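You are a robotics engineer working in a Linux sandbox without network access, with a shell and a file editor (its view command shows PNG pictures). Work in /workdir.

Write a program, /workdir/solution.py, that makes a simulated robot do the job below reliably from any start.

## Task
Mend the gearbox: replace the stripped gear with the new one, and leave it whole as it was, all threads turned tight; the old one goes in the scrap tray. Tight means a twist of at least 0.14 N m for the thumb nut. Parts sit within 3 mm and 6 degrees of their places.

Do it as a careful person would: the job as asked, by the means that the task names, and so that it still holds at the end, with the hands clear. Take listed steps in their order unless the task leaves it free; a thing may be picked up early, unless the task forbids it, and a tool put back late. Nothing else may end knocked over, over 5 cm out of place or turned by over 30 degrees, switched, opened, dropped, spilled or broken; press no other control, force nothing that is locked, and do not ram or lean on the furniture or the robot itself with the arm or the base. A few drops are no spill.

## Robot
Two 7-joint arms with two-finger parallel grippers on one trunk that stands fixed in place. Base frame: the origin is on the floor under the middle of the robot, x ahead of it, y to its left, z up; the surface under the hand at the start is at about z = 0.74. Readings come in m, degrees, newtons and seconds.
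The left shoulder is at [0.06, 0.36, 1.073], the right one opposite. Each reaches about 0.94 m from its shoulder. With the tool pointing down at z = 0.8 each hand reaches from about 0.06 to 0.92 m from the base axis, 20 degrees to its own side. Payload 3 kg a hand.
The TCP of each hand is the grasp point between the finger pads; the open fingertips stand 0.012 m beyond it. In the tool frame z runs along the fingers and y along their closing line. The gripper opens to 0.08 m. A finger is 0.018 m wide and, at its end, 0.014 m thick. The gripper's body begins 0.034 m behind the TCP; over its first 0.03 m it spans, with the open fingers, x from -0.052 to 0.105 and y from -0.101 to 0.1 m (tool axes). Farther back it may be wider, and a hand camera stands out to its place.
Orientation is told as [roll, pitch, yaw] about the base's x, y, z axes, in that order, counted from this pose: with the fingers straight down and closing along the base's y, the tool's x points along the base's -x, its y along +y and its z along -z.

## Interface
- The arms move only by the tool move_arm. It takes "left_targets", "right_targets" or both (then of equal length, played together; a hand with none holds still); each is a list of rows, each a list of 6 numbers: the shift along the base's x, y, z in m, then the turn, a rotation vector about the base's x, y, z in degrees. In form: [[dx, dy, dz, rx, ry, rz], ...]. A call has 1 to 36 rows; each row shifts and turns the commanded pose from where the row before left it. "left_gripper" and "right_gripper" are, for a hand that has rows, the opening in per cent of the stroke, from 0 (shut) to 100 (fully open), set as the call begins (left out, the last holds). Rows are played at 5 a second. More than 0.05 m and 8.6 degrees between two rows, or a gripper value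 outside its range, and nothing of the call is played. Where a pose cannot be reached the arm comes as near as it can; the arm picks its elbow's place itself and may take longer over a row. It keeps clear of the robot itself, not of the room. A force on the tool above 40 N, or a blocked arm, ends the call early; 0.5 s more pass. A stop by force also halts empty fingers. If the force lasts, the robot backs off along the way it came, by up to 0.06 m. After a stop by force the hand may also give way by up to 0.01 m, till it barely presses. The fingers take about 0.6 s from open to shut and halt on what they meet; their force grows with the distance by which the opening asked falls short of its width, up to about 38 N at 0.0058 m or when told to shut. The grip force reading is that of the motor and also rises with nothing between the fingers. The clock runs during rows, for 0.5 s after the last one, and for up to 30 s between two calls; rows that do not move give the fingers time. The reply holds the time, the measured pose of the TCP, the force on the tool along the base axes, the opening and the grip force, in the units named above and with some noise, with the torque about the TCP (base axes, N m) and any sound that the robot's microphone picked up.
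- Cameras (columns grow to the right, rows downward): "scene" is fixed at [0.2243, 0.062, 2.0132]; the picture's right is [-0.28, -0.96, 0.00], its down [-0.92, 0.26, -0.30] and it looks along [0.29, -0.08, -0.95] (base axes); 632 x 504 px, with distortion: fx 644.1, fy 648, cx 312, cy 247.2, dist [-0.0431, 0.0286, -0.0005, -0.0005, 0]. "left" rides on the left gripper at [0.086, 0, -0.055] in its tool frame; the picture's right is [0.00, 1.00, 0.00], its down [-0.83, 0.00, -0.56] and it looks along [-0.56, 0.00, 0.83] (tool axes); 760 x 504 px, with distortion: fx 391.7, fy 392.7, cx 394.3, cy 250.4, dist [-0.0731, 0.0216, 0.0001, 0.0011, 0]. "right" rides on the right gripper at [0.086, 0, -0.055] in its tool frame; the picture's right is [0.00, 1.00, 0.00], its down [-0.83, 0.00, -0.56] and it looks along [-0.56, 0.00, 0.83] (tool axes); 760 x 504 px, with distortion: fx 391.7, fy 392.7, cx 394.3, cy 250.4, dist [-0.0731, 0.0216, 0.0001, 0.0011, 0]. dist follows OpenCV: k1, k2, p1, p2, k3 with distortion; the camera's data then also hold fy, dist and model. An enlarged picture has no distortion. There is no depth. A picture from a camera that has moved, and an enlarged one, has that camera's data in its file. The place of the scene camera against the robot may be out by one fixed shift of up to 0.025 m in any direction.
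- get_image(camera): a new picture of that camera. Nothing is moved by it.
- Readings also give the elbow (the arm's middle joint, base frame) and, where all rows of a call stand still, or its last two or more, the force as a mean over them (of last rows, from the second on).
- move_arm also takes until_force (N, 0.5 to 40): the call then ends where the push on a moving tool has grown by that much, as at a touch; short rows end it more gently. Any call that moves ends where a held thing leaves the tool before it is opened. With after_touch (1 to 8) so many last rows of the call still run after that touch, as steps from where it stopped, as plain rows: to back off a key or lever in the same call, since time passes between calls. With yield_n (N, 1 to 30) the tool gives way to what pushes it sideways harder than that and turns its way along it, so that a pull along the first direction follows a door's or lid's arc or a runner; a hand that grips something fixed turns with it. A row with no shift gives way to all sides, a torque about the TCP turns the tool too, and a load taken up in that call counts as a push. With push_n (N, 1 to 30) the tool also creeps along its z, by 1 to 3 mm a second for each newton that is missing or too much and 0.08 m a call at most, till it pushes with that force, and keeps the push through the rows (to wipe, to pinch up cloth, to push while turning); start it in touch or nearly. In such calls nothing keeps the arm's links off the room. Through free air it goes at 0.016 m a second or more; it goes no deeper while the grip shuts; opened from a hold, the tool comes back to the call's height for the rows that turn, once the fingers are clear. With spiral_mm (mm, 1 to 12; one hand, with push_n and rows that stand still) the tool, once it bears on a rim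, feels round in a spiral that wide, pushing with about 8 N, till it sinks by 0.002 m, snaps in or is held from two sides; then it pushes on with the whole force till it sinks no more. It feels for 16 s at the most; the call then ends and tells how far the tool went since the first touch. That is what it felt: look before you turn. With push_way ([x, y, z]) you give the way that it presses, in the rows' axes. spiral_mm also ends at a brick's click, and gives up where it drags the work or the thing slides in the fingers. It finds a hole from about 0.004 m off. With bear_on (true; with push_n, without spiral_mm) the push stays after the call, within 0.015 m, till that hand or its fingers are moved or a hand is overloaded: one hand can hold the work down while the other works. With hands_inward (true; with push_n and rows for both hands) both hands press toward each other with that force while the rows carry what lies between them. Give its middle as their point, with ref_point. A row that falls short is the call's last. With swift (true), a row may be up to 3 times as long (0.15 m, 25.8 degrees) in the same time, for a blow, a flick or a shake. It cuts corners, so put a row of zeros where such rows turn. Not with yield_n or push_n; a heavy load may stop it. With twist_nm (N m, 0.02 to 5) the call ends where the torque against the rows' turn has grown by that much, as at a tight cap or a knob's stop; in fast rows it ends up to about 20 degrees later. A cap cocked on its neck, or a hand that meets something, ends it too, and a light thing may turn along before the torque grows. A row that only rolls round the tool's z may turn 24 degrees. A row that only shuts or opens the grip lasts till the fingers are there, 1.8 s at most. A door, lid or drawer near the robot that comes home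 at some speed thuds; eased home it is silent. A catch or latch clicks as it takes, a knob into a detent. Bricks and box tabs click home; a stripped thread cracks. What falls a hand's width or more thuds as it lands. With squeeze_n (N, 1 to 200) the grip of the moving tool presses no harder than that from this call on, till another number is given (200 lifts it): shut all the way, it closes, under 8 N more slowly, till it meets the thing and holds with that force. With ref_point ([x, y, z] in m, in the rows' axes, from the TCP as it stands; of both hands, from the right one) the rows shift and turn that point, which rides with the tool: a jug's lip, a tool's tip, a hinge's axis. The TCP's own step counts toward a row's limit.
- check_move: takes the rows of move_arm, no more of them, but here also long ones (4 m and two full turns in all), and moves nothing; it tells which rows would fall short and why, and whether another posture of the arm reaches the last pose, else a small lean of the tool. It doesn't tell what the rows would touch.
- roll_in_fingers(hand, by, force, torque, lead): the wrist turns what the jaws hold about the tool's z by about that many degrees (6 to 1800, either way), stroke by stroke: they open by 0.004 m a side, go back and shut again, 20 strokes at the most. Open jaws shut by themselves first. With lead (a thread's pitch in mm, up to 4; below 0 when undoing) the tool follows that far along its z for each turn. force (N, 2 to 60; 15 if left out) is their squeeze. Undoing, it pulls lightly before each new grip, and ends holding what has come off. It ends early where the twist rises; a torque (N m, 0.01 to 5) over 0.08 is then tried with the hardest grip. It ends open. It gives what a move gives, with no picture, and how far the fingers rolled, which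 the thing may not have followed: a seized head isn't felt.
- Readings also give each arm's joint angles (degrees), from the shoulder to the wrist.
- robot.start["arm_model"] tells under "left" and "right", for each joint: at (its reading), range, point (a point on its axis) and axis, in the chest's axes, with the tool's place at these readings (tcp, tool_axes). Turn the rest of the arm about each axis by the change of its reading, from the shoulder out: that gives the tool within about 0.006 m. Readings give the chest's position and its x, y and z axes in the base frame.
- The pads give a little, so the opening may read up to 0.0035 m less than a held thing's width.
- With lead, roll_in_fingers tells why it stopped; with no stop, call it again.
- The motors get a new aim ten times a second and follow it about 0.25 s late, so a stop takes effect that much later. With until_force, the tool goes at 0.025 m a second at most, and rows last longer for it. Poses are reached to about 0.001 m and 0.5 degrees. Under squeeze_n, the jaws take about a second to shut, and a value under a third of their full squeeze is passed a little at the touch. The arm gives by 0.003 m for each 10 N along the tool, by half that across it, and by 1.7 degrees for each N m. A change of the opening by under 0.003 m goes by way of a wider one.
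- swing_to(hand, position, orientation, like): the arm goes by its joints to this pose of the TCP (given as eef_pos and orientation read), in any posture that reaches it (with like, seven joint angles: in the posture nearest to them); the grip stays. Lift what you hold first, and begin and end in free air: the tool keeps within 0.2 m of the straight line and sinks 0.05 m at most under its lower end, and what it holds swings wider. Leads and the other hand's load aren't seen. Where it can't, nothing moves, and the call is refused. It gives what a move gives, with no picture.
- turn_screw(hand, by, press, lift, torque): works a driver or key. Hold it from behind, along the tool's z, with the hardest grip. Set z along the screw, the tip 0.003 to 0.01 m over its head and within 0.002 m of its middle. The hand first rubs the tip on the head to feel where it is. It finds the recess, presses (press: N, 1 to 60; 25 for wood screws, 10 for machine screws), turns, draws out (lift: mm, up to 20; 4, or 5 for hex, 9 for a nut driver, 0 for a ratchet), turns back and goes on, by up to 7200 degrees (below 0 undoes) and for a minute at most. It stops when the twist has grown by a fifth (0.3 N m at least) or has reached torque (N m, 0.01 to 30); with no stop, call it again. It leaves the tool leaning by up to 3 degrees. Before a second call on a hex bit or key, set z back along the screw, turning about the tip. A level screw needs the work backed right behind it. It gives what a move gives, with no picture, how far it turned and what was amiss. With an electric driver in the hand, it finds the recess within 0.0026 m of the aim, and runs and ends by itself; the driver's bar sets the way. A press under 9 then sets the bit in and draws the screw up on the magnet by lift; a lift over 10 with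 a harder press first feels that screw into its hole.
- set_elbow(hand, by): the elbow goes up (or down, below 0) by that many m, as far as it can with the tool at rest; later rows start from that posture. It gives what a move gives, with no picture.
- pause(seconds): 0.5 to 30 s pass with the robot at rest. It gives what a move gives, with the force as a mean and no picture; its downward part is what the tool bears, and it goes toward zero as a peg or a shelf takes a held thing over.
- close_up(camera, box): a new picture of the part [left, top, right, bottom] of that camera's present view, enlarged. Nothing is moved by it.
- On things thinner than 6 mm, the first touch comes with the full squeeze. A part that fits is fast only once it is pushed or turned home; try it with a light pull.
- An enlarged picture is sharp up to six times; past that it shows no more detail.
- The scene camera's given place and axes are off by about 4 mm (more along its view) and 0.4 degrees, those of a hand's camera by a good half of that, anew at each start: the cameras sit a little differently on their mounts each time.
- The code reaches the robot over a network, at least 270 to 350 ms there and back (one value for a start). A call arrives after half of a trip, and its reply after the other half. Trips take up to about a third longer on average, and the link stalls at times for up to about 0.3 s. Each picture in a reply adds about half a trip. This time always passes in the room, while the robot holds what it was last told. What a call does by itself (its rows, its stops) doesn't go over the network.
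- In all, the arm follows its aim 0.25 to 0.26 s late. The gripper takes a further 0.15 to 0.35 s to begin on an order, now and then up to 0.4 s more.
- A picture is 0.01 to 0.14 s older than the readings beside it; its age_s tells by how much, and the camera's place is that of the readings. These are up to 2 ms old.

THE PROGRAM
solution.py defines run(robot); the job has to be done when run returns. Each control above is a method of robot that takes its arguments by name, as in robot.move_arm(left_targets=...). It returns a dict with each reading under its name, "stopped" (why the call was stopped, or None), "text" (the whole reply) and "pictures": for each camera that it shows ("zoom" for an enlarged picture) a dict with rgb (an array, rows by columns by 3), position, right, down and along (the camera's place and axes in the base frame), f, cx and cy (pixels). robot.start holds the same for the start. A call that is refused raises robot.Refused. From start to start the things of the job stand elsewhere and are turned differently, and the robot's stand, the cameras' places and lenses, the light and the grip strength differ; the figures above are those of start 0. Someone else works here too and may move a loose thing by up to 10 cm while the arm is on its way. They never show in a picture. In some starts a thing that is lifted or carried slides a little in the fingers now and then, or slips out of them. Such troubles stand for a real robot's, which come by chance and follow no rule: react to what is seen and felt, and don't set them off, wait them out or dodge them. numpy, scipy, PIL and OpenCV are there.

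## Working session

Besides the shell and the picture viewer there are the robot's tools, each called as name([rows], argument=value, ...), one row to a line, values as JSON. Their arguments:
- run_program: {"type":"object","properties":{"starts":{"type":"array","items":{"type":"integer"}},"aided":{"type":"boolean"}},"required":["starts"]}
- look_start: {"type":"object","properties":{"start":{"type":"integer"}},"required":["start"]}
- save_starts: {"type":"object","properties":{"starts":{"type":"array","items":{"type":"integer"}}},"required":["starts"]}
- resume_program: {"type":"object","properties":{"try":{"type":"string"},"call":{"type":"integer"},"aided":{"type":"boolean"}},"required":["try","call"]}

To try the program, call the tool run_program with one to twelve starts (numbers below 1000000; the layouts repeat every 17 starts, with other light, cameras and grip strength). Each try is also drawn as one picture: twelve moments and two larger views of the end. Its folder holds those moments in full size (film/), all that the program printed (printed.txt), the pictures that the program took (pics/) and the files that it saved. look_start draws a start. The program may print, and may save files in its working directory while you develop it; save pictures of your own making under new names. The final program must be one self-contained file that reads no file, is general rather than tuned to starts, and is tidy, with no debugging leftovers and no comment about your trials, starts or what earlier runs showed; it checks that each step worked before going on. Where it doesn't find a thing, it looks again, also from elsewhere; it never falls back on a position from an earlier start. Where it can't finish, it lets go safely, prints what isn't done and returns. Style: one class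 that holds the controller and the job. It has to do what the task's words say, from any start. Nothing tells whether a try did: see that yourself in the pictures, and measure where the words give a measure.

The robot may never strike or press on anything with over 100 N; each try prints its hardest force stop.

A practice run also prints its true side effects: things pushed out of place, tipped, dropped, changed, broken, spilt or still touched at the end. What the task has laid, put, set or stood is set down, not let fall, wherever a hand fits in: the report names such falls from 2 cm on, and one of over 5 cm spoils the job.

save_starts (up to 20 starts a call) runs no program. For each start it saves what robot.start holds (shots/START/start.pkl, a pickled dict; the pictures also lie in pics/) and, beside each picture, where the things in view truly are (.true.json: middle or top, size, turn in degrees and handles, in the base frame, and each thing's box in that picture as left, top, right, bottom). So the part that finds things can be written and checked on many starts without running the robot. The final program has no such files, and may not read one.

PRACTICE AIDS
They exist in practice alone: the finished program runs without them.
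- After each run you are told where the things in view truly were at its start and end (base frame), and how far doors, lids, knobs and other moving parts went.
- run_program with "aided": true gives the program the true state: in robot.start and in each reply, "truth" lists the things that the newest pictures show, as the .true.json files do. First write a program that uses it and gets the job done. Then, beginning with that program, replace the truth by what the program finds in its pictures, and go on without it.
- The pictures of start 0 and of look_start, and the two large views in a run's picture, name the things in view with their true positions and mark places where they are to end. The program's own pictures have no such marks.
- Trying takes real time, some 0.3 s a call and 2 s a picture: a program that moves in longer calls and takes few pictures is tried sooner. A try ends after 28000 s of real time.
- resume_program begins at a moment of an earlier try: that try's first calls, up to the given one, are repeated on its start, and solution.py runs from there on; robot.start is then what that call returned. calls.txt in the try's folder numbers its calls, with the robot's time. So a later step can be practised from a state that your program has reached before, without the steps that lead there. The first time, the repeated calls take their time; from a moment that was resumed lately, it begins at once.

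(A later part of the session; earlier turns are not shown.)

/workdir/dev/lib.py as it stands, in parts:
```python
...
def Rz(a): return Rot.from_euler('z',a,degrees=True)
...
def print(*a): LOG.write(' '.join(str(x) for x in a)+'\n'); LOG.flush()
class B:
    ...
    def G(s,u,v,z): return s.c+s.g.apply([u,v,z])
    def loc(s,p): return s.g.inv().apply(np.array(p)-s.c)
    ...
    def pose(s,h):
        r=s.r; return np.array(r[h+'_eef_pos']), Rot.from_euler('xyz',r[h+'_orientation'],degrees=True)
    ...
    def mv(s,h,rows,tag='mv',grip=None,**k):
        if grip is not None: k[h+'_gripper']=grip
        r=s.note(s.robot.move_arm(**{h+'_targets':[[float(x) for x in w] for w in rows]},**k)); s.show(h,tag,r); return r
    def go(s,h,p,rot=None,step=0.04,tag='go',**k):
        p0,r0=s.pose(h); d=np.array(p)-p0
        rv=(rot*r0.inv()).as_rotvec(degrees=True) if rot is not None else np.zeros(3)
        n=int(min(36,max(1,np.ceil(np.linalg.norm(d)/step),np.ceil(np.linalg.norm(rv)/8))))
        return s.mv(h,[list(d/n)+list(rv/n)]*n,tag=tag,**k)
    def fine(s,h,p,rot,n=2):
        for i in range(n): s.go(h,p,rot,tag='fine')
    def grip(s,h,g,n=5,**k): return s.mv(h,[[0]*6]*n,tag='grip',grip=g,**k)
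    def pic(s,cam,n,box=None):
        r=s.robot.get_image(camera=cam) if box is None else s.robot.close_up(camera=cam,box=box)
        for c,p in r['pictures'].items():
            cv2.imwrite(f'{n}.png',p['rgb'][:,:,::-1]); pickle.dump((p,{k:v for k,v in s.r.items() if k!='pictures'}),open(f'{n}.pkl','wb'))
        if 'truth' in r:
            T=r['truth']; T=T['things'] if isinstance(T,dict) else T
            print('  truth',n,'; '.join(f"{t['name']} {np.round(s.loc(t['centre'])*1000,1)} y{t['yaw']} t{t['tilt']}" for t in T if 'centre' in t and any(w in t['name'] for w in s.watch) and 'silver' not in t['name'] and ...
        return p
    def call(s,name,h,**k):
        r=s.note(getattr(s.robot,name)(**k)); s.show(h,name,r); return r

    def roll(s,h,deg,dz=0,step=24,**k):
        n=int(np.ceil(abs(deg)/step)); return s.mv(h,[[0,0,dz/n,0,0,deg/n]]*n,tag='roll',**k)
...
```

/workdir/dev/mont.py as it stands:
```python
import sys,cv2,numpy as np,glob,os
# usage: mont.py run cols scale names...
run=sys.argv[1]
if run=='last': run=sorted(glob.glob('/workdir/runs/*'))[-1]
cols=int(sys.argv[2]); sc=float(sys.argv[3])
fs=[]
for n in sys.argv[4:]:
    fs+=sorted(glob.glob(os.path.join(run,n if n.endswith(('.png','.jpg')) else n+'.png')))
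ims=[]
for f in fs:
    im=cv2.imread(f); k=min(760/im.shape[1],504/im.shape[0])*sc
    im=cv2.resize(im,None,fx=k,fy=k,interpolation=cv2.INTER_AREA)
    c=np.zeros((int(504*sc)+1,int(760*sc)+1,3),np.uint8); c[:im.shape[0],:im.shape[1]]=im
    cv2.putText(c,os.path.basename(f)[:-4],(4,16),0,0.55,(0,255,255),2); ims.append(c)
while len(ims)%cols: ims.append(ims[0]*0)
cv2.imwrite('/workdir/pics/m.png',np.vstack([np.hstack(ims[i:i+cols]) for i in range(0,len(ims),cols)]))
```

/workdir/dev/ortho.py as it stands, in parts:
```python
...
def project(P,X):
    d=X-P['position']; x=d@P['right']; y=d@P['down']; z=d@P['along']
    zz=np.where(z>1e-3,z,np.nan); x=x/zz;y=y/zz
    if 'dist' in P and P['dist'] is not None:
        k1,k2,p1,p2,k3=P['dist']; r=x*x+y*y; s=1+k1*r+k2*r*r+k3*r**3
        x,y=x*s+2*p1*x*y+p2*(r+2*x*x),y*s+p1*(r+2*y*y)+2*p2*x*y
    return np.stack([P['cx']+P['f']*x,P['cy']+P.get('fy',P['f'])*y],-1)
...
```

resume_program(try="007_start0", call=261, aided=true)

```text
start 0: the program ran to its end; ended at 674 s after 71 calls; force stops 0; side effects: pan gear new is still touched; picture: runs/008_start0/film.png
truly, at the start (base frame, m): new gear middle [0.725, -0.149, 0.749], turned 80.0 degrees; blue gear middle [0.675, -0.001, 0.792], turned -103.0 degrees; output gear middle [0.668, -0.033, 0.81], turned -103.0 degrees; red bridge middle [0.675, -0.001, 0.81], turned -103.0 degrees; thumb nut middle [0.695, 0.089, 0.822], turned -103.0 degrees; thumb nut middle [0.655, -0.091, 0.822], turned -103.0 degrees; round horn middle [0.668, -0.033, 0.826], turned -103.0 degrees; stripped gear middle [0.682, 0.031, 0.781], turned -103.0 degrees; scrap tray top [0.531, 0.032, 0.744], turned 157.0 degrees; lithium cell middle [0.555, -0.375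, 0.778], turned -103.0 degrees; lithium cell middle [0.516, -0.366, 0.778], turned -103.0 degrees; lithium cell middle [0.477, -0.357, 0.778], turned -103.0 degrees; lithium cell middle [0.544, -0.421, 0.778], turned -103.0 degrees; silver thumb nut middle [0.66, -0.387, 0.746], turned -103.0 degrees; lithium cell middle [0.438, -0.348, 0.778], turned -103.0 degrees; lithium cell middle [0.466, -0.404, 0.778], turned -103.0 degrees
truly, at the end (base frame, m): new gear middle [0.682, 0.031, 0.832], turned 10.0 degrees; spacer sleeve middle [0.533, -0.266, 0.746], turned -103.0 degrees; blue gear middle [0.466, -0.17, 0.75], turned -96.0 degrees; output gear middle [0.631, -0.175, 0.758], turned -104.0 degrees; red bridge middle [0.576, 0.225, 0.746], turned -101.0 degrees; thumb nut middle [0.675, 0.224, 0.746], turned -139.0 degrees; thumb nut middle [0.543, -0.177, 0.746], turned -103.0 degrees; round horn middle [0.562, -0.098, 0.746], turned -105.0 degrees; stripped gear middle [0.535, 0.026, 0.753], turned 166.0 degrees; scrap tray top [0.531, 0.032, 0.744], turned 157.0 degrees; scrap tray middle [0.531, 0.032, 0.751], turned 157.0 degrees; radio module middle [0.632, 0.458, 0.761], turned -103.0 degrees; terminal plug middle [0.644, 0.511, 0.759], turned -103.0 degrees; gearbox leaflet middle [0.938, -0.164, 0.873], turned -107.0 degrees; blue fuse middle [0.655, 0.563, 0.758], turned -103.0 degrees; module holder middle [0.698, 0.609, 0.747], turned -103.0 degrees
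```

```bash
cd /workdir; d=$(ls -d runs/* | tail -1); echo $d; cat $d/log.txt | cut -c1-230 | grep -v '^go.* $'; python3 dev/mont.py last 3 0.6 hand0 hand1 hand2 new0 new1 new2
```

```text
runs/008_start0
  truth hand0 new gear [133.  82. 749.] y80.0 t0
  truth hand1 new gear [133.  82. 749.] y80.0 t0
  truth hand2 new gear [133.  82. 749.] y80.0 t0
  truth new0 new gear [133.  82. 749.] y80.0 t0
fine 580.9 r [134.1  82.6 761.9] y130.6 F[0 0 0] T0.0 w36.0 
grip 582.9 r [133.9  82.6 762.2] y130.5 F[-1  0  1] T0.0 w16.6 
  truth new1 new gear [133.  82. 749.] y80.0 t0
  truth new2 new gear [-36.1   0.9 858. ] y23.0 t0
offset 0 0
fine 589.7 r [-33.4  -0.1 836.5] y77.1 F[0 0 1] T0.02 w16.5 
fine 590.7 r [-33.4  -0.1 837.9] y77.1 F[-1  0 -1] T0.02 w16.5 
down 594.9 r [-32.3  -0.3 794.1] y77.1 F[ 0 -1  0] T-0.02 w16.5 row 17 (right hand): F changed by as much as 
pause 596.3 r [-32.3  -0.3 794.1] y77.1 F[0 1 1] T0.01 w16.5 
  truth x new gear [-33.7  -0.6 781. ] y23.0 t0
offset 0.0015 0
fine 600.0 r [-30.6  -0.3 837.3] y77.3 F[0 0 0] T0.01 w16.5 
fine 600.9 r [-32.8   0.  838.3] y76.7 F[ 0  0 -1] T-0.02 w16.5 
down 605.2 r [-32.   -0.1 794. ] y76.7 F[ 1  0 -1] T-0.02 w16.5 row 17 (right hand): F changed by as much as 
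pause 606.6 r [-32.   -0.1 794. ] y76.8 F[ 1 -1  0] T-0.02 w16.5 
  truth x new gear [-32.8  -0.4 781. ] y23.0 t0
offset -0.0015 0
fine 610.2 r [-35.3  -0.9 837.1] y77.1 F[ 0  0 -1] T-0.03 w16.5 
fine 611.2 r [-35.   -0.1 838.1] y76.7 F[ 0  0 -1] T0.03 w16.5 
down 612.9 r [-35.4   1.  833.2] y76.7 F[0 1 1] T-0.03 w16.5 row 4 (right hand): F changed by as much as w
pause 614.3 r [-35.5   1.  833.2] y76.7 F[ 0  0 -1] T0.0 w16.5 
  truth x new gear [-36.1   0.9 820. ] y22.0 t1
spiral 622.3 r [-32.3  -0.5 794. ] y76.8 F[ 1 -2  2] T-0.02 w16.1 row 3 (right hand): it sank and bears again,  the right tool went since the first touch: [-0.0025, -0.0031, -0.0389]
stopped in row 3 (right hand): it sank and bears again, or is held from two sides; the commanded pose is now the measured one
offset 0 0.0015
fine 625.6 r [-33.4   2.1 837.4] y76.7 F[1 1 0] T-0.02 w16.1 
fine 626.8 r [-32.6   1.1 838.4] y77.2 F[0 0 0] T-0.03 w16.1 
down 628.3 r [-33.1   2.6 832.5] y77.2 F[ 0  0 -1] T-0.01 w16.1 row 4 (right hand): F changed by as much as w
pause 629.7 r [-32.    2.3 832.8] y77.2 F[0 1 1] T0.0 w16.1 
  truth x new gear [-32.5   2.8 820. ] y18.0 t2
spiral 637.3 r [-32.3  -0.3 793.6] y77.3 F[0 0 0] T0.01 w16.0 row 3 (right hand): it sank and bears again,  the right tool went since the first touch: [-0.0029, 0.0003, -0.0394]
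stopped in row 3 (right hand): it sank and bears again, or is held from two sides; the commanded pose is now the measured one
offset 0 -0.0015
fine 640.6 r [-33.8  -1.7 837.3] y77.0 F[0 0 0] T-0.01 w16.0 
fine 641.5 r [-33.4  -1.7 837.9] y77.0 F[0 0 0] T0.04 w16.0 
down 643.3 r [-32.5  -0.2 829.6] y77.0 F[ 2 -1 -1] T0.01 w16.0 row 5 (right hand): F changed by as much as w
pause 644.7 r [-32.9  -0.9 830.7] y77.0 F[2 1 1] T0.01 w16.0 
  truth x new gear [-33.7  -0.6 818. ] y12.0 t0
spiral 649.8 r [-32.2  -0.2 793.2] y77.0 F[-1  0  1] T-0.01 w15.9 row 3 (right hand): it sank and bears again,  the right tool went since the first touch: [0.0001, -0.0012, -0.0373]
stopped in row 3 (right hand): it sank and bears again, or is held from two sides; the commanded pose is now the measured one
offset 0.003 0
fine 652.9 r [-30.4   1.4 836.8] y77.0 F[0 0 0] T-0.03 w15.9 
fine 653.9 r [-30.6  -1.8 838.2] y77.0 F[ 0  0 -1] T0.02 w15.9 
down 656.8 r [-31.5  -0.4 814.3] y77.1 F[-3  1 -1] T-0.03 w15.9 row 10 (right hand): F changed by as much as 
pause 658.1 r [-31.5  -0.5 814.4] y77.1 F[-8  3 -1] T-0.02 w15.9 
  truth x new gear [-32.8  -0.4 802. ] y11.0 t0
offset 0 0.003
fine 661.7 r [-34.1   3.2 837.8] y77.0 F[0 0 0] T0.01 w16.1 
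fine 662.7 r [-34.1   3.3 837.9] y77.0 F[0 0 0] T0.01 w15.7 
down 664.0 r [-33.6   3.3 837.7] y77.0 F[0 0 0] T0.01 w15.7 row 3 (right hand): F changed by as much as w
pause 665.4 r [-33.7   2.5 837.7] y77.0 F[0 0 0] T0.04 w15.7 
  truth x new gear [-34.4   2.3 820. ] y10.0 t0
spiral 672.4 r [-32.2  -0.4 798.7] y77.0 F[0 0 1] T-0.01 w15.7 row 3 (right hand): it sank and bears again,  the right tool went since the first touch: [-0.0034, -0.0009, -0.039]
stopped in row 3 (right hand): it sank and bears again, or is held from two sides; the commanded pose is now the measured one
```

View /workdir/pics/m.png

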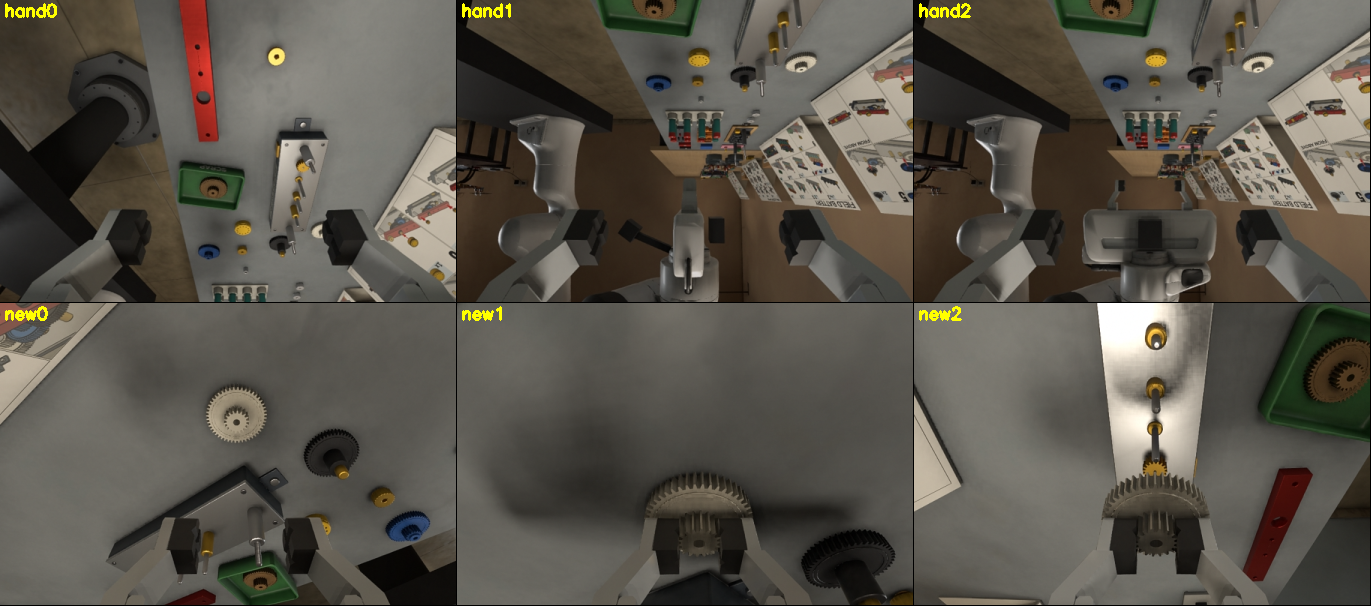

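```bash
cd /workdir; cat > dev/t1.py <<'EOF'
import sys; sys.path.insert(0,'dev')
from ortho import project
import pickle,cv2,numpy as np
a=np.radians(-103);U=np.array([np.cos(a),np.sin(a),0]);V=np.array([-np.sin(a),np.cos(a),0])
ims=[]
for f in ['007_start0/out3','007_start0/blue3','007_start0/sl3','007_start0/st3','008_start0/hand0','008_start0/hand2','008_start0/new0','008_start0/new1']:
    P,r=pickle.load(open(f'runs/{f}.pkl','rb'))
    u,v=np.meshgrid(np.arange(.12,.28,.0005),np.arange(.06,-.06,-.0005))
    X=np.array([.675,-.001,.748])+u[...,None]*U+v[...,None]*V
    q=project(P,X).astype(np.float32)
    im=cv2.remap(P['rgb'][:,:,::-1].copy(),q[...,0],q[...,1],cv2.INTER_LINEAR)
    cv2.circle(im,(200,120),48,(0,255,0),1); cv2.putText(im,f"{r['time_s']}",(5,20),0,.6,(0,255,255),2); ims.append(im)
cv2.imwrite('pics/m.png',np.vstack([np.hstack(ims[:4]),np.hstack(ims[4:])]))
EOF
python3 dev/t1.py
```

```text
(no output)
```

View /workdir/pics/m.png

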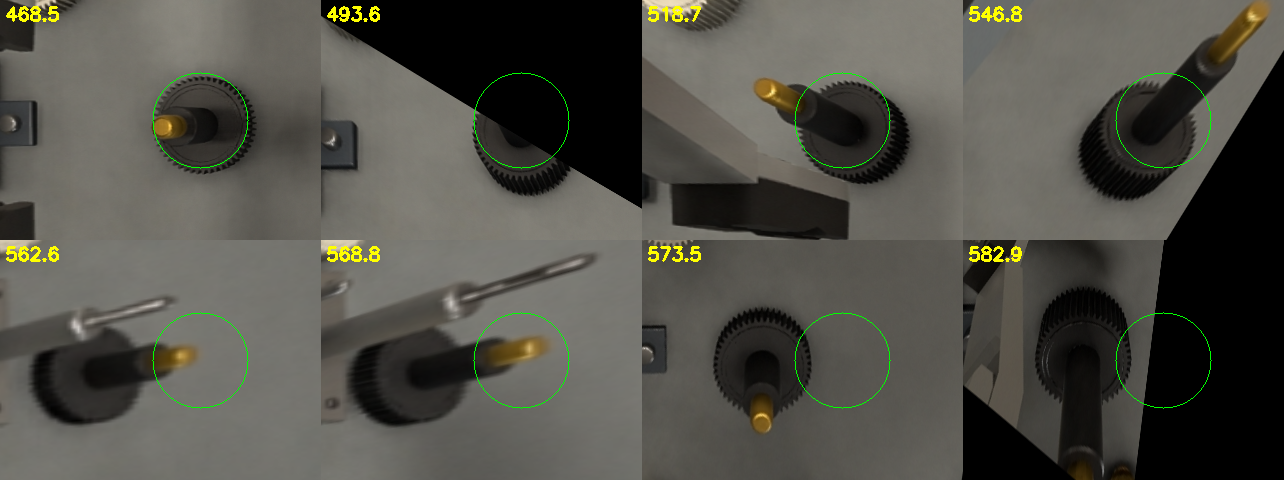

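```bash
cd /workdir; tail -1 runs/008_start0/calls.txt; python3 - <<'EOF'
s=open('dev/lib.py').read()
s=s.replace("            print('  truth'","            s.T=T\n            print('  truth'")
s+='''
    def where(s,name,near):
        c=[t for t in s.T if t['name']==name and 'centre' in t]
        t=min(c,key=lambda t:np.linalg.norm(s.loc(t['centre'])[:2]-near)); return s.loc(t['centre']),t['yaw']
    def pick(s,h,name,near,z,R,g,sq=25):
        s.watch=(name,)
        s.go(h,s.G(*near,.88),R,grip=g); s.pic(h,name.replace(' ','')+'0'); p,y=s.where(name,near)
        if 'bridge' in name: R=Rz(y)
        s.go(h,s.G(p[0],p[1],z+.025),R); s.go(h,s.G(p[0],p[1],z),R,until_force=4); s.fine(h,s.G(p[0],p[1],z),R,1)
        s.grip(h,0,n=1,squeeze_n=sq); s.go(h,s.G(p[0],p[1],.88),R)
    def put(s,h,u,ztop,zend,R,g,name,rel=True):
        s.go(h,s.G(u,0,.88),R); s.pic(h,name+'2'); p=s.G(u,0,ztop); s.go(h,p+[0,0,.005],R); s.fine(h,p,R,2)
        n=int((ztop-zend+.005)/.003)+1
        r=s.mv(h,[[0,0,-.003,0,0,0]]*n,until_force=6,tag='down'); s.pic(h,name+'3')
        if r[h+'_eef_pos'][2]>zend+.002:
            r=s.mv(h,[[0]*6]*3,push_n=8,spiral_mm=4,tag='spiral'); s.pic(h,name+'4')
        if rel:
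            s.grip(h,g,n=1); p,_=s.pose(h); s.go(h,[p[0],p[1],.88],R); s.pic(h,name+'5')
'''
open('dev/lib.py','w').write(s)
EOF
cat > dev/e.py <<'EOF'
def run(robot):
    b=B(robot); h='right'; R=Rz(77); L=Rz(-103); b.watch=('new g',)
    b.put(h,-.0325,.843,.7987,R,40,'new')
    b.pick(h,'spacer sleeve',(.289,-.079),.7535,R,35); b.put(h,-.033,.83,.8035,R,35,'sl')
    b.pick(h,'blue gear',(.21,-.166),.7615,R,45); b.put(h,0,.838,.8035,R,40,'blue')
    b.pick(h,'output gear',(.18,0),.764,R,45); b.put(h,.033,.841,.816,R,40,'out')
    b.go(h,b.G(.3,-.1,.95),R); h='left'
    b.pick(h,'red bridge',(-.2,-.15),.7535,L,60,30); b.put(h,0,.846,.8175,L,55,'br')
    b.pick(h,'thumb nut',(-.22,-.05),.754,L,42,30); b.put(h,-.092,.843,.835,L,42,'nut',rel=False)
EOF
cat dev/lib.py dev/e.py > solution.py
```

```text
332 673.5 s move_arm
```

resume_program(try="008_start0", call=332, aided=true)

```text
start 0: the program ran to its end; ended at 820 s after 101 calls; force stops 0; side effects: pan nut0 is still touched; picture: runs/009_start0/film.png
truly, at the start (base frame, m): new gear middle [0.725, -0.149, 0.749], turned 80.0 degrees; blue gear middle [0.675, -0.001, 0.792], turned -103.0 degrees; output gear middle [0.668, -0.033, 0.81], turned -103.0 degrees; red bridge middle [0.675, -0.001, 0.81], turned -103.0 degrees; thumb nut middle [0.695, 0.089, 0.822], turned -103.0 degrees; thumb nut middle [0.655, -0.091, 0.822], turned -103.0 degrees; round horn middle [0.668, -0.033, 0.826], turned -103.0 degrees; stripped gear middle [0.682, 0.031, 0.781], turned -103.0 degrees; scrap tray top [0.531, 0.032, 0.744], turned 157.0 degrees; lithium cell middle [0.555, -0.375, 0.778], turned -103.0 degrees; lithium cell middle [0.516, -0.366, 0.778], turned -103.0 degrees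; lithium cell middle [0.477, -0.357, 0.778], turned -103.0 degrees; lithium cell middle [0.544, -0.421, 0.778], turned -103.0 degrees; silver thumb nut middle [0.66, -0.387, 0.746], turned -103.0 degrees; lithium cell middle [0.438, -0.348, 0.778], turned -103.0 degrees; lithium cell middle [0.466, -0.404, 0.778], turned -103.0 degrees
truly, at the end (base frame, m): new gear middle [0.682, 0.031, 0.781], turned 21.0 degrees; blue gear middle [0.675, -0.001, 0.792], turned -96.0 degrees; output gear middle [0.667, -0.033, 0.81], turned -104.0 degrees; red bridge middle [0.675, -0.001, 0.81], turned -103.0 degrees; thumb nut middle [0.695, 0.089, 0.827], turned -139.0 degrees; thumb nut middle [0.543, -0.177, 0.746], turned -103.0 degrees; round horn middle [0.562, -0.098, 0.746], turned -105.0 degrees; stripped gear middle [0.535, 0.026, 0.753], turned 166.0 degrees; scrap tray top [0.531, 0.032, 0.744], turned 157.0 degrees; lithium cell middle [0.477, -0.357, 0.778], turned -103.0 degrees; lithium cell middle [0.516, -0.366, 0.778], turned -103.0 degrees; scrap tray middle [0.531, 0.032, 0.751], turned 157.0 degrees; lithium cell middle [0.438, -0.348, 0.778], turned -103.0 degrees; lithium cell middle [0.555, -0.375, 0.778], turned -103.0 degrees; cell holder middle [0.491, -0.385, 0.751], turned -103.0 degrees; silver thumb nut middle [0.66, -0.387, 0.746], turned -103.0 degrees
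```

```bash
cd /workdir; d=$(ls -d runs/* | tail -1); echo $d; cat $d/log.txt | cut -c1-150 | grep -v '^go.* $' | grep -v '^fine.* $'; tail -1 $d/calls.txt
```

```text
runs/009_start0
  truth new2 new gear [-33.    0.6 866. ] y23.0 t1
down 683.6 r [-33.5   0.9 831.1] y77.0 F[0 0 0] T0.02 w16.3 row 7 (right hand): F changed by as much as w
  truth new3 new gear [-34.    0.4 819. ] y21.0 t4
spiral 689.4 r [-32.1  -0.3 793.3] y77.0 F[0 0 0] T0.01 w16.4 row 3 (right hand): it sank and bears again,  the right tool went since the first touch:
  truth new4 new gear [-32.8  -0.4 781. ] y21.0 t2
grip 691.3 r [-32.1  -0.3 793.3] y77.0 F[0 0 1] T-0.04 w31.3 
  truth new5 new gear [-32.8  -0.4 781. ] y21.0 t0
  truth spacersleeve0 spacer sleeve [290.2 -78.7 746. ] y-103.0 t0
go 699.6 r [291.  -77.9 761.4] y77.0 F[ 0 -1  2] T0.02 w27.5 row 1 (right hand): F changed by as much as w
grip 702.4 r [290.  -76.9 759.2] y76.7 F[ 0 -1 14] T-0.05 w11.6 
  truth sl2 spacer sleeve [-28.6  -0.5 868. ] y-102.0 t3
down 711.6 r [-33.5  -0.  828.9] y77.0 F[0 0 0] T0.0 w11.6 row 2 (right hand): F changed by as much as w
  truth sl3 spacer sleeve [-34.    0.4 816. ] y-102.0 t2
spiral 715.5 r [-33.3  -0.4 809.3] y77.0 F[ 0 -1  0] T-0.02 w11.6 row 3 (right hand): it sank and bears again,  the right tool went since the first to
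  truth sl4 spacer sleeve [-32.8  -0.4 797. ] y-102.0 t2
grip 717.3 r [-33.3  -0.5 809.2] y77.0 F[0 0 0] T-0.02 w28.5 
  truth sl5 spacer sleeve [-32.8  -0.4 796. ] y-101.0 t0
  truth bluegear0 blue gear [ 211.7 -165.6  750. ] y-96.0 t0
grip 729.7 r [ 212.7 -165.8  761.8] y77.4 F[1 1 0] T0.01 w16.9 
  truth blue2 blue gear [ -3.4   1.3 868. ] y-96.0 t0
down 740.0 r [  1.8  -0.3 809.9] y77.4 F[ 0  0 -1] T0.04 w16.9 row 12 (right hand): F changed by as much as 
  truth blue3 blue gear [  0.   0. 799.] y-96.0 t0
spiral 745.4 r [  1.3   0.1 803.7] y77.4 F[0 0 0] T-0.02 w16.9 row 3 (right hand): it sank and bears again,  the right tool went since the first touch
  truth blue4 blue gear [  0.   0. 793.] y-96.0 t0
grip 747.1 r [  1.3   0.1 803.8] y77.4 F[0 1 1] T0.0 w31.5 
  truth blue5 blue gear [  0.   0. 792.] y-96.0 t0
  truth outputgear0 output gear [179.4  -3.7 758. ] y-104.0 t0
grip 757.1 r [178.5  -4.7 764.2] y76.9 F[1 1 0] T-0.01 w16.7 
  truth out2 output gear [ 34.7   0.8 876. ] y-104.0 t1
down 766.8 r [ 33.1  -0.1 816. ] y76.9 F[0 0 1] T-0.02 w16.7 row 11 (right hand): F changed by as much as 
  truth out3 output gear [ 33.   -0.6 810. ] y-104.0 t0
grip 768.6 r [ 34.1   0.1 816.1] y76.9 F[0 0 0] T0.0 w31.8 
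  truth out5 output gear [ 33.   -0.6 810. ] y-104.0 t0
  truth redbridge0 red bridge [-197.9 -147.3  746. ] y-101.0 t0
grip 781.7 l [-197.5 -148.1  753.5] y-100.8 F[0 0 1] T-0.04 w29.6 
  truth br2 red bridge [  0.   0. 875.] y-103.0 t0
down 792.2 l [  0.6   0.1 817.5] y-102.9 F[ 0  0 -1] T0.02 w29.6 row 12 (left hand): F changed by as much as w
  truth br3 red bridge [  0.   0. 810.] y-103.0 t0
grip 794.1 l [  0.6   0.  817.6] y-103.0 F[0 1 0] T0.03 w43.7 
  truth br5 red bridge [  0.   0. 810.] y-103.0 t0
  truth thumbnut0 thumb nut [-219.2  -50.6  746. ] y-139.0 t0; thumb nut [201.2 -89.  746. ] y-103.0 t0
grip 804.8 l [-218.4  -51.4  754.1] y-103.0 F[1 1 0] T-0.03 w20.3 
  truth nut2 thumb nut [-91.9   2.4 868. ] y-139.0 t0; thumb nut [201.2 -89.  746. ] y-103.0 t0
down 813.3 l [-91.8   1.3 838.7] y-103.4 F[0 0 0] T0.01 w20.3 row 4 (left hand): F changed by as much as wa
  truth nut3 thumb nut [-92.6   1.2 831. ] y-139.0 t0; thumb nut [201.2 -89.  746. ] y-103.0 t0
spiral 819.8 l [-91.6  -0.7 834.6] y-103.4 F[1 0 0] T0.0 w20.3 row 3 (left hand): it sank and bears again, o the left tool went since the first touch:
  truth nut4 thumb nut [-92.2  -0.8 827. ] y-139.0 t0; thumb nut [201.2 -89.  746. ] y-103.0 t0
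433 820.1 s get_image
```

```bash
cd /workdir; cat > dev/e.py <<'EOF'
def run(robot):
    b=B(robot); h='left'; R=Rz(77); L=Rz(-103); b.watch=('thumb',); b.cut=90
    b.roll(h,180,push_n=3); b.pic(h,'a')
    for i in range(7):
        r=b.roll(h,-288,push_n=3,twist_nm=.1) if i<2 else b.roll(h,-288,dz=-.00064,twist_nm=.1)
        b.pic(h,'a')
        if r['stopped']: break
        b.grip(h,38,n=1); b.roll(h,288); b.grip(h,0,n=1,squeeze_n=38)
    for i in range(8):
        if r['stopped']: break
        r=b.roll(h,-36,step=6,twist_nm=.1)
    b.pic(h,'a'); b.call('pause',h,seconds=1)
    for i in range(12):
        r=b.mv(h,[[0,0,0,0,0,-2]]*2+[[0]*6]*3,tag='step')
        if i%3==2: b.pic(h,'a')
EOF
cat dev/lib.py dev/e.py > solution.py
```

```text
(no output)
```

resume_program(try="009_start0", call=433, aided=true)

```text
start 0: the program ran to its end; ended at 901 s after 42 calls; force stops 0; side effects: pan nut0 is still touched; picture: runs/010_start0/film.png
truly, at the start (base frame, m): new gear middle [0.725, -0.149, 0.749], turned 80.0 degrees; blue gear middle [0.675, -0.001, 0.792], turned -103.0 degrees; output gear middle [0.668, -0.033, 0.81], turned -103.0 degrees; red bridge middle [0.675, -0.001, 0.81], turned -103.0 degrees; thumb nut middle [0.695, 0.089, 0.822], turned -103.0 degrees; thumb nut middle [0.655, -0.091, 0.822], turned -103.0 degrees; round horn middle [0.668, -0.033, 0.826], turned -103.0 degrees; stripped gear middle [0.682, 0.031, 0.781], turned -103.0 degrees; scrap tray top [0.531, 0.032, 0.744], turned 157.0 degrees; lithium cell middle [0.555, -0.375, 0.778], turned -103.0 degrees; lithium cell middle [0.516, -0.366, 0.778], turned -103.0 degrees; lithium cell middle [0.477, -0.357, 0.778], turned -103.0 degrees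; lithium cell middle [0.544, -0.421, 0.778], turned -103.0 degrees; silver thumb nut middle [0.66, -0.387, 0.746], turned -103.0 degrees; lithium cell middle [0.438, -0.348, 0.778], turned -103.0 degrees; lithium cell middle [0.466, -0.404, 0.778], turned -103.0 degrees
truly, at the end (base frame, m): new gear middle [0.682, 0.031, 0.781], turned 11.0 degrees; blue gear middle [0.675, -0.001, 0.792], turned -94.0 degrees; output gear middle [0.668, -0.033, 0.81], turned -104.0 degrees; red bridge middle [0.675, -0.001, 0.81], turned -103.0 degrees; thumb nut middle [0.695, 0.089, 0.824], turned 102.0 degrees; thumb nut middle [0.543, -0.177, 0.746], turned -103.0 degrees; round horn middle [0.562, -0.098, 0.746], turned -105.0 degrees; stripped gear middle [0.535, 0.026, 0.753], turned 166.0 degrees; scrap tray top [0.531, 0.032, 0.744], turned 157.0 degrees; lithium cell middle [0.477, -0.357, 0.778], turned -103.0 degrees; lithium cell middle [0.516, -0.366, 0.778], turned -103.0 degrees; scrap tray middle [0.531, 0.032, 0.751], turned 157.0 degrees; lithium cell middle [0.438, -0.348, 0.778], turned -103.0 degrees; lithium cell middle [0.555, -0.375, 0.778], turned -103.0 degrees; cell holder middle [0.491, -0.385, 0.751], turned -103.0 degrees; silver thumb nut middle [0.66, -0.387, 0.746], turned -103.0 degrees
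```

```bash
cd /workdir; d=$(ls -d runs/* | tail -1); echo $d; cat $d/log.txt | sed 's/; thumb nut \[201.*//' | cut -c1-190 | grep -v '^go.* $' | grep -v '^fine.* $'; tail -1 $d/calls.txt
```

```text
runs/010_start0
roll 831.2 l [-92.4  -0.7 833.2] y76.9 F[0 0 3] T0.01 w20.7 
  truth a thumb nut [-92.2  -0.8 827. ] y-137.0 t0
roll 836.0 l [-92.1  -1.1 832.7] y148.3 F[0 0 2] T-0.05 w20.4 
  truth a thumb nut [-92.2  -0.8 826. ] y-66.0 t0
grip 837.9 l [-92.   -0.9 831.3] y148.3 F[0 0 0] T0.04 w30.5 
roll 841.2 l [-91.9   0.1 832.3] y76.6 F[1 1 0] T0.01 w30.5 
grip 842.6 l [-92.3  -0.5 832.3] y76.5 F[ 0 -4  1] T0.02 w20.4 
roll 846.9 l [-92.1  -0.7 831.8] y148.8 F[ 1 -5  4] T0.0 w20.3 
  truth a thumb nut [-92.2  -0.8 825. ] y6.0 t0
grip 849.6 l [-92.3  -0.9 831.6] y148.3 F[0 1 0] T0.01 w30.4 
roll 852.8 l [-92.1   0.6 830.1] y76.8 F[-1 -1  1] T-0.03 w30.4 
grip 854.1 l [-91.8  -0.6 829.8] y76.6 F[-1 -3  2] T0.03 w20.6 
roll 857.3 l [-92.2  -0.6 829.5] y148.5 F[ 0 -2  0] T0.02 w20.6 
  truth a thumb nut [-92.2  -0.8 825. ] y77.0 t0
grip 859.2 l [-92.2  -0.6 829.5] y148.7 F[0 0 1] T0.0 w30.2 
roll 862.4 l [-92.2   0.8 830. ] y77.0 F[ 1  0 -1] T0.01 w30.2 
grip 863.8 l [-92.   -0.5 830.3] y76.5 F[ 0 -3  1] T0.02 w20.7 
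roll 867.0 l [-92.   -0.6 829.7] y148.2 F[ 1 -5  4] T-0.07 w20.7 
  truth a thumb nut [-92.2  -0.8 824. ] y149.0 t0
grip 869.3 l [-92.   -0.5 829.7] y148.1 F[-1  1  1] T0.0 w30.4 
roll 872.5 l [-93.2   0.1 828.2] y77.2 F[-1  1  2] T-0.01 w30.4 
grip 873.7 l [-92.9  -0.3 827.8] y76.8 F[ 0  0 -1] T0.1 w29.5 
roll 874.7 l [-92.9  -0.6 829.4] y76.3 F[-1 -5  3] T0.0 w21.0 row 2 (left hand): the torque grew by the amount asked; the commanded pose is now the meas
  truth a thumb nut [-92.2  -0.8 824. ] y154.0 t0
  truth a thumb nut [-92.2  -0.8 824. ] y154.0 t0
pause 877.4 l [-92.9  -0.6 829.4] y76.1 F[-1 -4  3] T0.0 w21.0 
step 879.2 l [-93.   -0.5 829.4] y72.2 F[-1 -5  4] T0.03 w21.0 
step 881.0 l [-93.   -0.4 829.3] y68.1 F[-1 -4  2] T0.0 w21.0 
step 882.8 l [-93.1  -0.5 829.3] y64.3 F[-1 -5  4] T0.02 w21.0 
  truth a thumb nut [-92.2  -0.8 824. ] y141.0 t0
step 885.1 l [-93.1  -0.4 829.3] y60.3 F[ 0 -1  2] T-0.01 w21.0 
step 886.9 l [-93.1  -0.3 829.2] y56.2 F[ 2 -1  3] T0.03 w20.7 
step 888.7 l [-93.2  -0.2 829.2] y52.1 F[ 0 -1  3] T0.04 w20.7 
  truth a thumb nut [-92.2  -0.8 824. ] y127.0 t0
step 891.0 l [-93.1  -0.1 829.2] y48.4 F[2 0 2] T0.03 w20.7 
step 892.8 l [-93.1   0.2 829.1] y44.0 F[-1 -1  3] T0.01 w20.7 
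step 894.6 l [-93.    0.2 829.1] y40.3 F[2 0 3] T0.02 w20.7 
  truth a thumb nut [-92.2  -0.8 824. ] y115.0 t0
step 896.9 l [-93.    0.2 829.1] y36.2 F[ 1 -1  2] T0.01 w20.7 
step 898.7 l [-92.9   0.3 829.1] y32.3 F[0 0 2] T0.05 w20.7 
step 900.4 l [-92.9   0.3 829.1] y28.2 F[ 0 -2  4] T0.0 w20.7 
  truth a thumb nut [-92.2  -0.8 824. ] y102.0 t0
475 900.7 s get_image
```

```bash
cd /workdir; cat > dev/e.py <<'EOF'
def run(robot):
    b=B(robot); h='left'; R=Rz(77); L=Rz(-103); b.watch=('thumb',); b.cut=90
    b.grip(h,38,n=1); b.mv(h,[[0,0,.003,0,0,0]]); b.roll(h,48)
    for i in range(5):
        b.fine(h,b.G(-.092,-.0005,.8315),Rz(77),1); b.grip(h,0,n=1,squeeze_n=38)
        r=b.roll(h,-288,step=12,twist_nm=.1)
        b.pic(h,'a')
        if r['stopped']: break
        b.grip(h,38,n=1); b.roll(h,288)
    b.call('pause',h,seconds=1)
    for i in range(16):
        r=b.mv(h,[[0,0,0,0,0,-2]]*2+[[0]*6]*3,tag='step')
        if i%4==3: b.pic(h,'a')
    b.grip(h,38,n=1); b.mv(h,[[0,0,.03,0,0,0]]*2); b.pic(h,'a')
    b.roll(h,(-103-b.r['left_orientation'][2]+180)%360-180); b.go(h,b.G(-.3,-.1,.95),L)
    h='right'
    b.pick(h,'round horn',(.12,-.09),.7545,Rz(-13+30),65,30); b.put(h,.033,.848,.8335,R,60,'horn',rel=False)
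    for f in (4,8,12,16,20):
        b.mv(h,[[0,0,-.001,0,0,0]]*12,until_force=f,tag=f'press{f}'); b.pic(h,'a')
    b.mv(h,[[0,0,.001,0,0,0]]*8,until_force=3,tag='pull'); b.pic(h,'a')
EOF
cat dev/lib.py dev/e.py > solution.py
```

```text
(no output)
```

resume_program(try="010_start0", call=475, aided=true)

```text
start 0: the program ran to its end; ended at 1032 s after 77 calls; force stops 1, the hardest at 40 N; side effects: pan horn is still touched; picture: runs/011_start0/film.png
truly, at the start (base frame, m): new gear middle [0.725, -0.149, 0.749], turned 80.0 degrees; blue gear middle [0.675, -0.001, 0.792], turned -103.0 degrees; output gear middle [0.668, -0.033, 0.81], turned -103.0 degrees; red bridge middle [0.675, -0.001, 0.81], turned -103.0 degrees; thumb nut middle [0.695, 0.089, 0.822], turned -103.0 degrees; thumb nut middle [0.655, -0.091, 0.822], turned -103.0 degrees; round horn middle [0.668, -0.033, 0.826], turned -103.0 degrees; stripped gear middle [0.682, 0.031, 0.781], turned -103.0 degrees; scrap tray top [0.531, 0.032, 0.744], turned 157.0 degrees; lithium cell middle [0.555, -0.375, 0.778], turned -103.0 degrees; lithium cell middle [0.516, -0.366, 0.778], turned -103.0 degrees; lithium cell middle [0.477, -0.357, 0.778], turned -103.0 degrees; lithium cell middle [0.544, -0.421, 0.778], turned -103.0 degrees; silver thumb nut middle [0.66, -0.387, 0.746], turned -103.0 degrees; lithium cell middle [0.438, -0.348, 0.778], turned -103.0 degrees; lithium cell middle [0.466, -0.404, 0.778], turned -103.0 degrees
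truly, at the end (base frame, m): new gear middle [0.682, 0.031, 0.781], turned 11.0 degrees; blue gear middle [0.675, -0.001, 0.792], turned -94.0 degrees; output gear middle [0.668, -0.033, 0.814], turned -104.0 degrees; red bridge middle [0.675, -0.001, 0.81], turned -103.0 degrees; thumb nut middle [0.695, 0.089, 0.822], turned 171.0 degrees; thumb nut middle [0.543, -0.177, 0.746], turned -103.0 degrees; round horn middle [0.668, -0.033, 0.829], turned -45.0 degrees; stripped gear middle [0.535, 0.026, 0.753], turned 166.0 degrees; scrap tray top [0.531, 0.032, 0.744], turned 157.0 degrees; scrap tray middle [0.531, 0.032, 0.751], turned 157.0 degrees; radio module middle [0.632, 0.458, 0.761], turned -103.0 degrees; terminal plug middle [0.644, 0.511, 0.759], turned -103.0 degrees; gearbox leaflet middle [0.938, -0.164, 0.873], turned -107.0 degrees; motor driver module middle [0.716, 0.55, 0.76], turned 77.0 degrees; blue fuse middle [0.655, 0.563, 0.758], turned -103.0 degrees; lithium cell middle [0.555, -0.375, 0.778], turned -103.0 degrees
```

```bash
cd /workdir; d=$(ls -d runs/* | tail -1); echo $d; cat $d/log.txt | sed 's/; thumb nut \[201.*//; s/row [0-9]* (.* hand): F changed.*w.*ed/TOUCH/; s/; the commanded[^,]*//' | cut -c1-150 | grep -v '^go.* $' | grep -v '^fine.* $'; grep -o 'heard.*' $d/log.txt; tail -1 $d/calls.txt
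```

```text
runs/011_start0
grip 902.7 l [-91.6  -0.7 828.2] y-113.3 F[0 0 1] T0.0 w30.6 
mv 903.7 l [-91.6  -0.7 831.2] y-113.3 F[0 0 0] T0.04 w30.6 
roll 904.9 l [-91.6  -0.8 831.5] y-64.9 F[ 0 -1  0] T0.0 w30.6 
grip 910.7 l [-91.2  -0.5 831.1] y76.7 F[ 0 -2  1] T-0.01 w20.2 
roll 917.0 l [-91.8   0.4 830.3] y148.9 F[ 0  2 -5] T-0.02 w20.2 
  truth a thumb nut [-92.2  -0.8 823. ] y147.0 t0
grip 920.5 l [-91.7   0.5 828.8] y148.9 F[0 0 0] T-0.02 w30.2 
roll 923.8 l [-90.8  -0.6 830.5] y76.8 F[0 0 0] T0.01 w30.2 
grip 926.2 l [-92.4  -0.8 831.6] y76.5 F[ 0 -1 -1] T-0.02 w20.3 
roll 932.5 l [-92.1  -1.1 831. ] y149.0 F[ 0 -3 -1] T-0.01 w20.3 
  truth a thumb nut [-92.2  -0.8 823. ] y-140.0 t0
grip 935.2 l [-92.   -0.1 832.2] y149.0 F[0 0 0] T-0.02 w30.5 
roll 938.5 l [-91.6  -0.1 832.5] y76.9 F[0 1 0] T0.02 w30.5 
grip 941.2 l [-92.6  -0.8 830.8] y76.7 F[1 1 0] T-0.02 w20.3 
roll 946.8 l [-92.   -1.  830.3] y148.5 F[ 3 -2  0] T-0.04 w20.3 
  truth a thumb nut [-92.2  -0.8 822. ] y-68.0 t0
grip 949.0 l [-94.3   0.1 831.2] y149.0 F[0 0 1] T-0.01 w30.2 
roll 952.4 l [-94.3   0.2 831.8] y77.6 F[ 1  0 -1] T0.02 w30.2 
grip 954.8 l [-91.6  -0.7 831.2] y76.1 F[0 3 1] T0.0 w20.4 
roll 957.1 l [-91.9  -1.  831. ] y-1.9 F[-2  1  1] T0.04 w20.4 row 8 (left hand): the torque grew by the amount asked
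  truth a thumb nut [-92.2  -0.8 822. ] y-146.0 t0
pause 959.4 l [-91.9  -1.  831. ] y-1.9 F[-1  2  0] T-0.03 w20.4 
step 961.2 l [-91.9  -1.  831. ] y-5.7 F[ 0 -1  0] T0.03 w20.4 
step 963.0 l [-91.9  -1.1 831. ] y-9.8 F[-1  3  0] T0.08 w20.4 
step 964.8 l [-91.9  -1.  831. ] y-13.5 F[-2 -1  0] T0.04 w20.4 
step 966.6 l [-92.  -1. 831.] y-17.6 F[-1 -2  2] T0.12 w20.4 
  truth a thumb nut [-92.2  -0.8 822. ] y-162.0 t0
step 968.9 l [-92.   -1.1 831. ] y-21.5 F[0 4 0] T0.1 w20.4 
step 970.7 l [-92.1  -1.1 831. ] y-25.4 F[1 0 0] T0.09 w20.4 
step 972.5 l [-92.1  -1.1 831. ] y-29.5 F[-1  0  2] T0.19 w20.4 
step 974.3 l [-92.1  -1.1 831. ] y-33.3 F[1 1 0] T0.16 w20.4 
  truth a thumb nut [-92.2  -0.8 822. ] y-176.0 t0
step 976.6 l [-92.1  -1.1 831. ] y-37.3 F[ 1  1 -1] T0.16 w20.4 
step 978.5 l [-92.1  -1.1 831. ] y-41.3 F[1 1 1] T0.18 w20.4 
step 980.3 l [-92.2  -1.2 830.7] y-45.1 F[ 0  3 -1] T0.25 w20.5 
step 982.1 l [-92.5  -1.3 830.7] y-49.3 F[-2  5  0] T0.31 w20.5 
  truth a thumb nut [-92.2  -0.8 822. ] y172.0 t0
step 984.4 l [-92.3  -1.1 830.7] y-53.4 F[-1  1 -1] T0.19 w21.0 
step 986.2 l [-92.3  -1.  830.7] y-57.3 F[-3 -1  1] T0.15 w21.1 
step 988.0 l [-92.4  -1.1 830.8] y-61.5 F[-1  1 -1] T0.16 w20.8 
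step 989.7 l [-92.   -0.7 830.8] y-65.8 F[ 0 -3  1] T0.0 w20.8 
  truth a thumb nut [-92.2  -0.8 822. ] y171.0 t0
grip 991.6 l [-92.   -0.7 830.8] y-65.9 F[-1  0  0] T-0.01 w29.9 
mv 992.8 l [-92.2   0.8 889.7] y-65.8 F[0 1 0] T-0.04 w29.9 
  truth a thumb nut [-92.2  -0.8 822. ] y171.0 t0
roll 994.5 l [-92.1  -0.4 891.3] y-103.5 F[1 0 0] T-0.02 w29.9 
  truth roundhorn0 round horn [119.9 -88.3 746. ] y-105.0 t0
grip 1005.0 r [120.  -88.4 755.3] y17.1 F[-1  0 -1] T-0.02 w33.1 
  truth horn2 round horn [ 30.8  -0.1 870. ] y-45.0 t0
down 1014.8 r [ 33.1  -0.3 834.6] y76.8 F[0 0 0] T0.01 w33.1 TOUCH pose now lies on the  heard: snap
  truth horn3 round horn [ 32.8   0.4 826. ] y-45.0 t0
press4 1016.7 r [ 33.1  -0.3 834.6] y76.8 F[0 0 0] T-0.01 w33.1 TOUCH pose now lies on the 
  truth a round horn [ 32.8   0.4 826. ] y-45.0 t0
press8 1019.2 r [ 33.   -0.1 834.6] y76.8 F[0 0 0] T-0.01 w33.1 TOUCH pose now lies on the 
  truth a round horn [ 32.8   0.4 826. ] y-45.0 t0
press12 1021.9 r [ 32.7   0.3 834.6] y76.8 F[ 0 -2  2] T0.02 w33.1 TOUCH pose now lies on the 
  truth a round horn [ 32.8   0.4 826. ] y-45.0 t0
press16 1025.1 r [ 32.6   0.1 834.6] y76.8 F[ 0 -1  1] T-0.03 w33.1 TOUCH pose now lies on the
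  truth a round horn [ 32.8   0.4 826. ] y-45.0 t1
press20 1028.9 r [ 32.4  -0.1 834.6] y76.8 F[0 0 0] T0.0 w33.1 TOUCH pose now lies on the
  truth a round horn [ 32.8   0.4 826. ] y-45.0 t1
pull 1031.7 r [ 32.9   0.1 838.4] y76.8 F[ 0 -2  0] T0.02 w33.1 TOUCH pose now lies on the 
  truth a round horn [ 32.8   0.4 829. ] y-45.0 t0
heard: snap
552 1032.0 s get_image
```

```bash
cd /workdir; grep -c limit runs/011_start0/log.txt; cat > dev/e.py <<'EOF'
def run(robot):
    b=B(robot); b.watch=('bridge',)
    T=robot.start['truth']; T=T['things'] if isinstance(T,dict) else T
    t=[t for t in T if t['name']=='red bridge'][0]; b.c=np.array(t['centre'][:2]+[0])
    F=Rz(-13); ry=lambda a:Rot.from_euler('y',a,degrees=True)
    order=[('left',-1),('right',1)]
    for h,s in order: b.go(h,b.G(s*.22,-.19,1.05),F)
    for h,s in order: b.pic(h,f'{h}_survey')
    b.pic('scene','scene')
    for h,s in order:
        b.go(h,b.G(s*.06,-.06,.90),F*ry(-22)); b.pic(h,f'{h}_c0')
        b.go(h,b.G(s*.08,.0,.95),F*ry(15)); b.pic(h,f'{h}_c1')
        b.go(h,b.G(s*.085,-.005,.91),F); b.pic(h,f'{h}_c2')
        b.go(h,b.G(s*.085,0,.89),Rz(-13+s*90)); b.pic(h,f'{h}_c3')
        b.go(h,b.G(s*.085,-.005,.91),Rz(-13+s*179)); b.pic(h,f'{h}_c4')
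        b.go(h,b.G(s*.2,-.1,1.0),Rz(-13+s*90)); b.pic(h,f'{h}_c5')
        b.go(h,b.G(s*.3,-.19,1.0),F)
EOF
cat dev/lib.py dev/e.py > solution.py
```

```text
0
```

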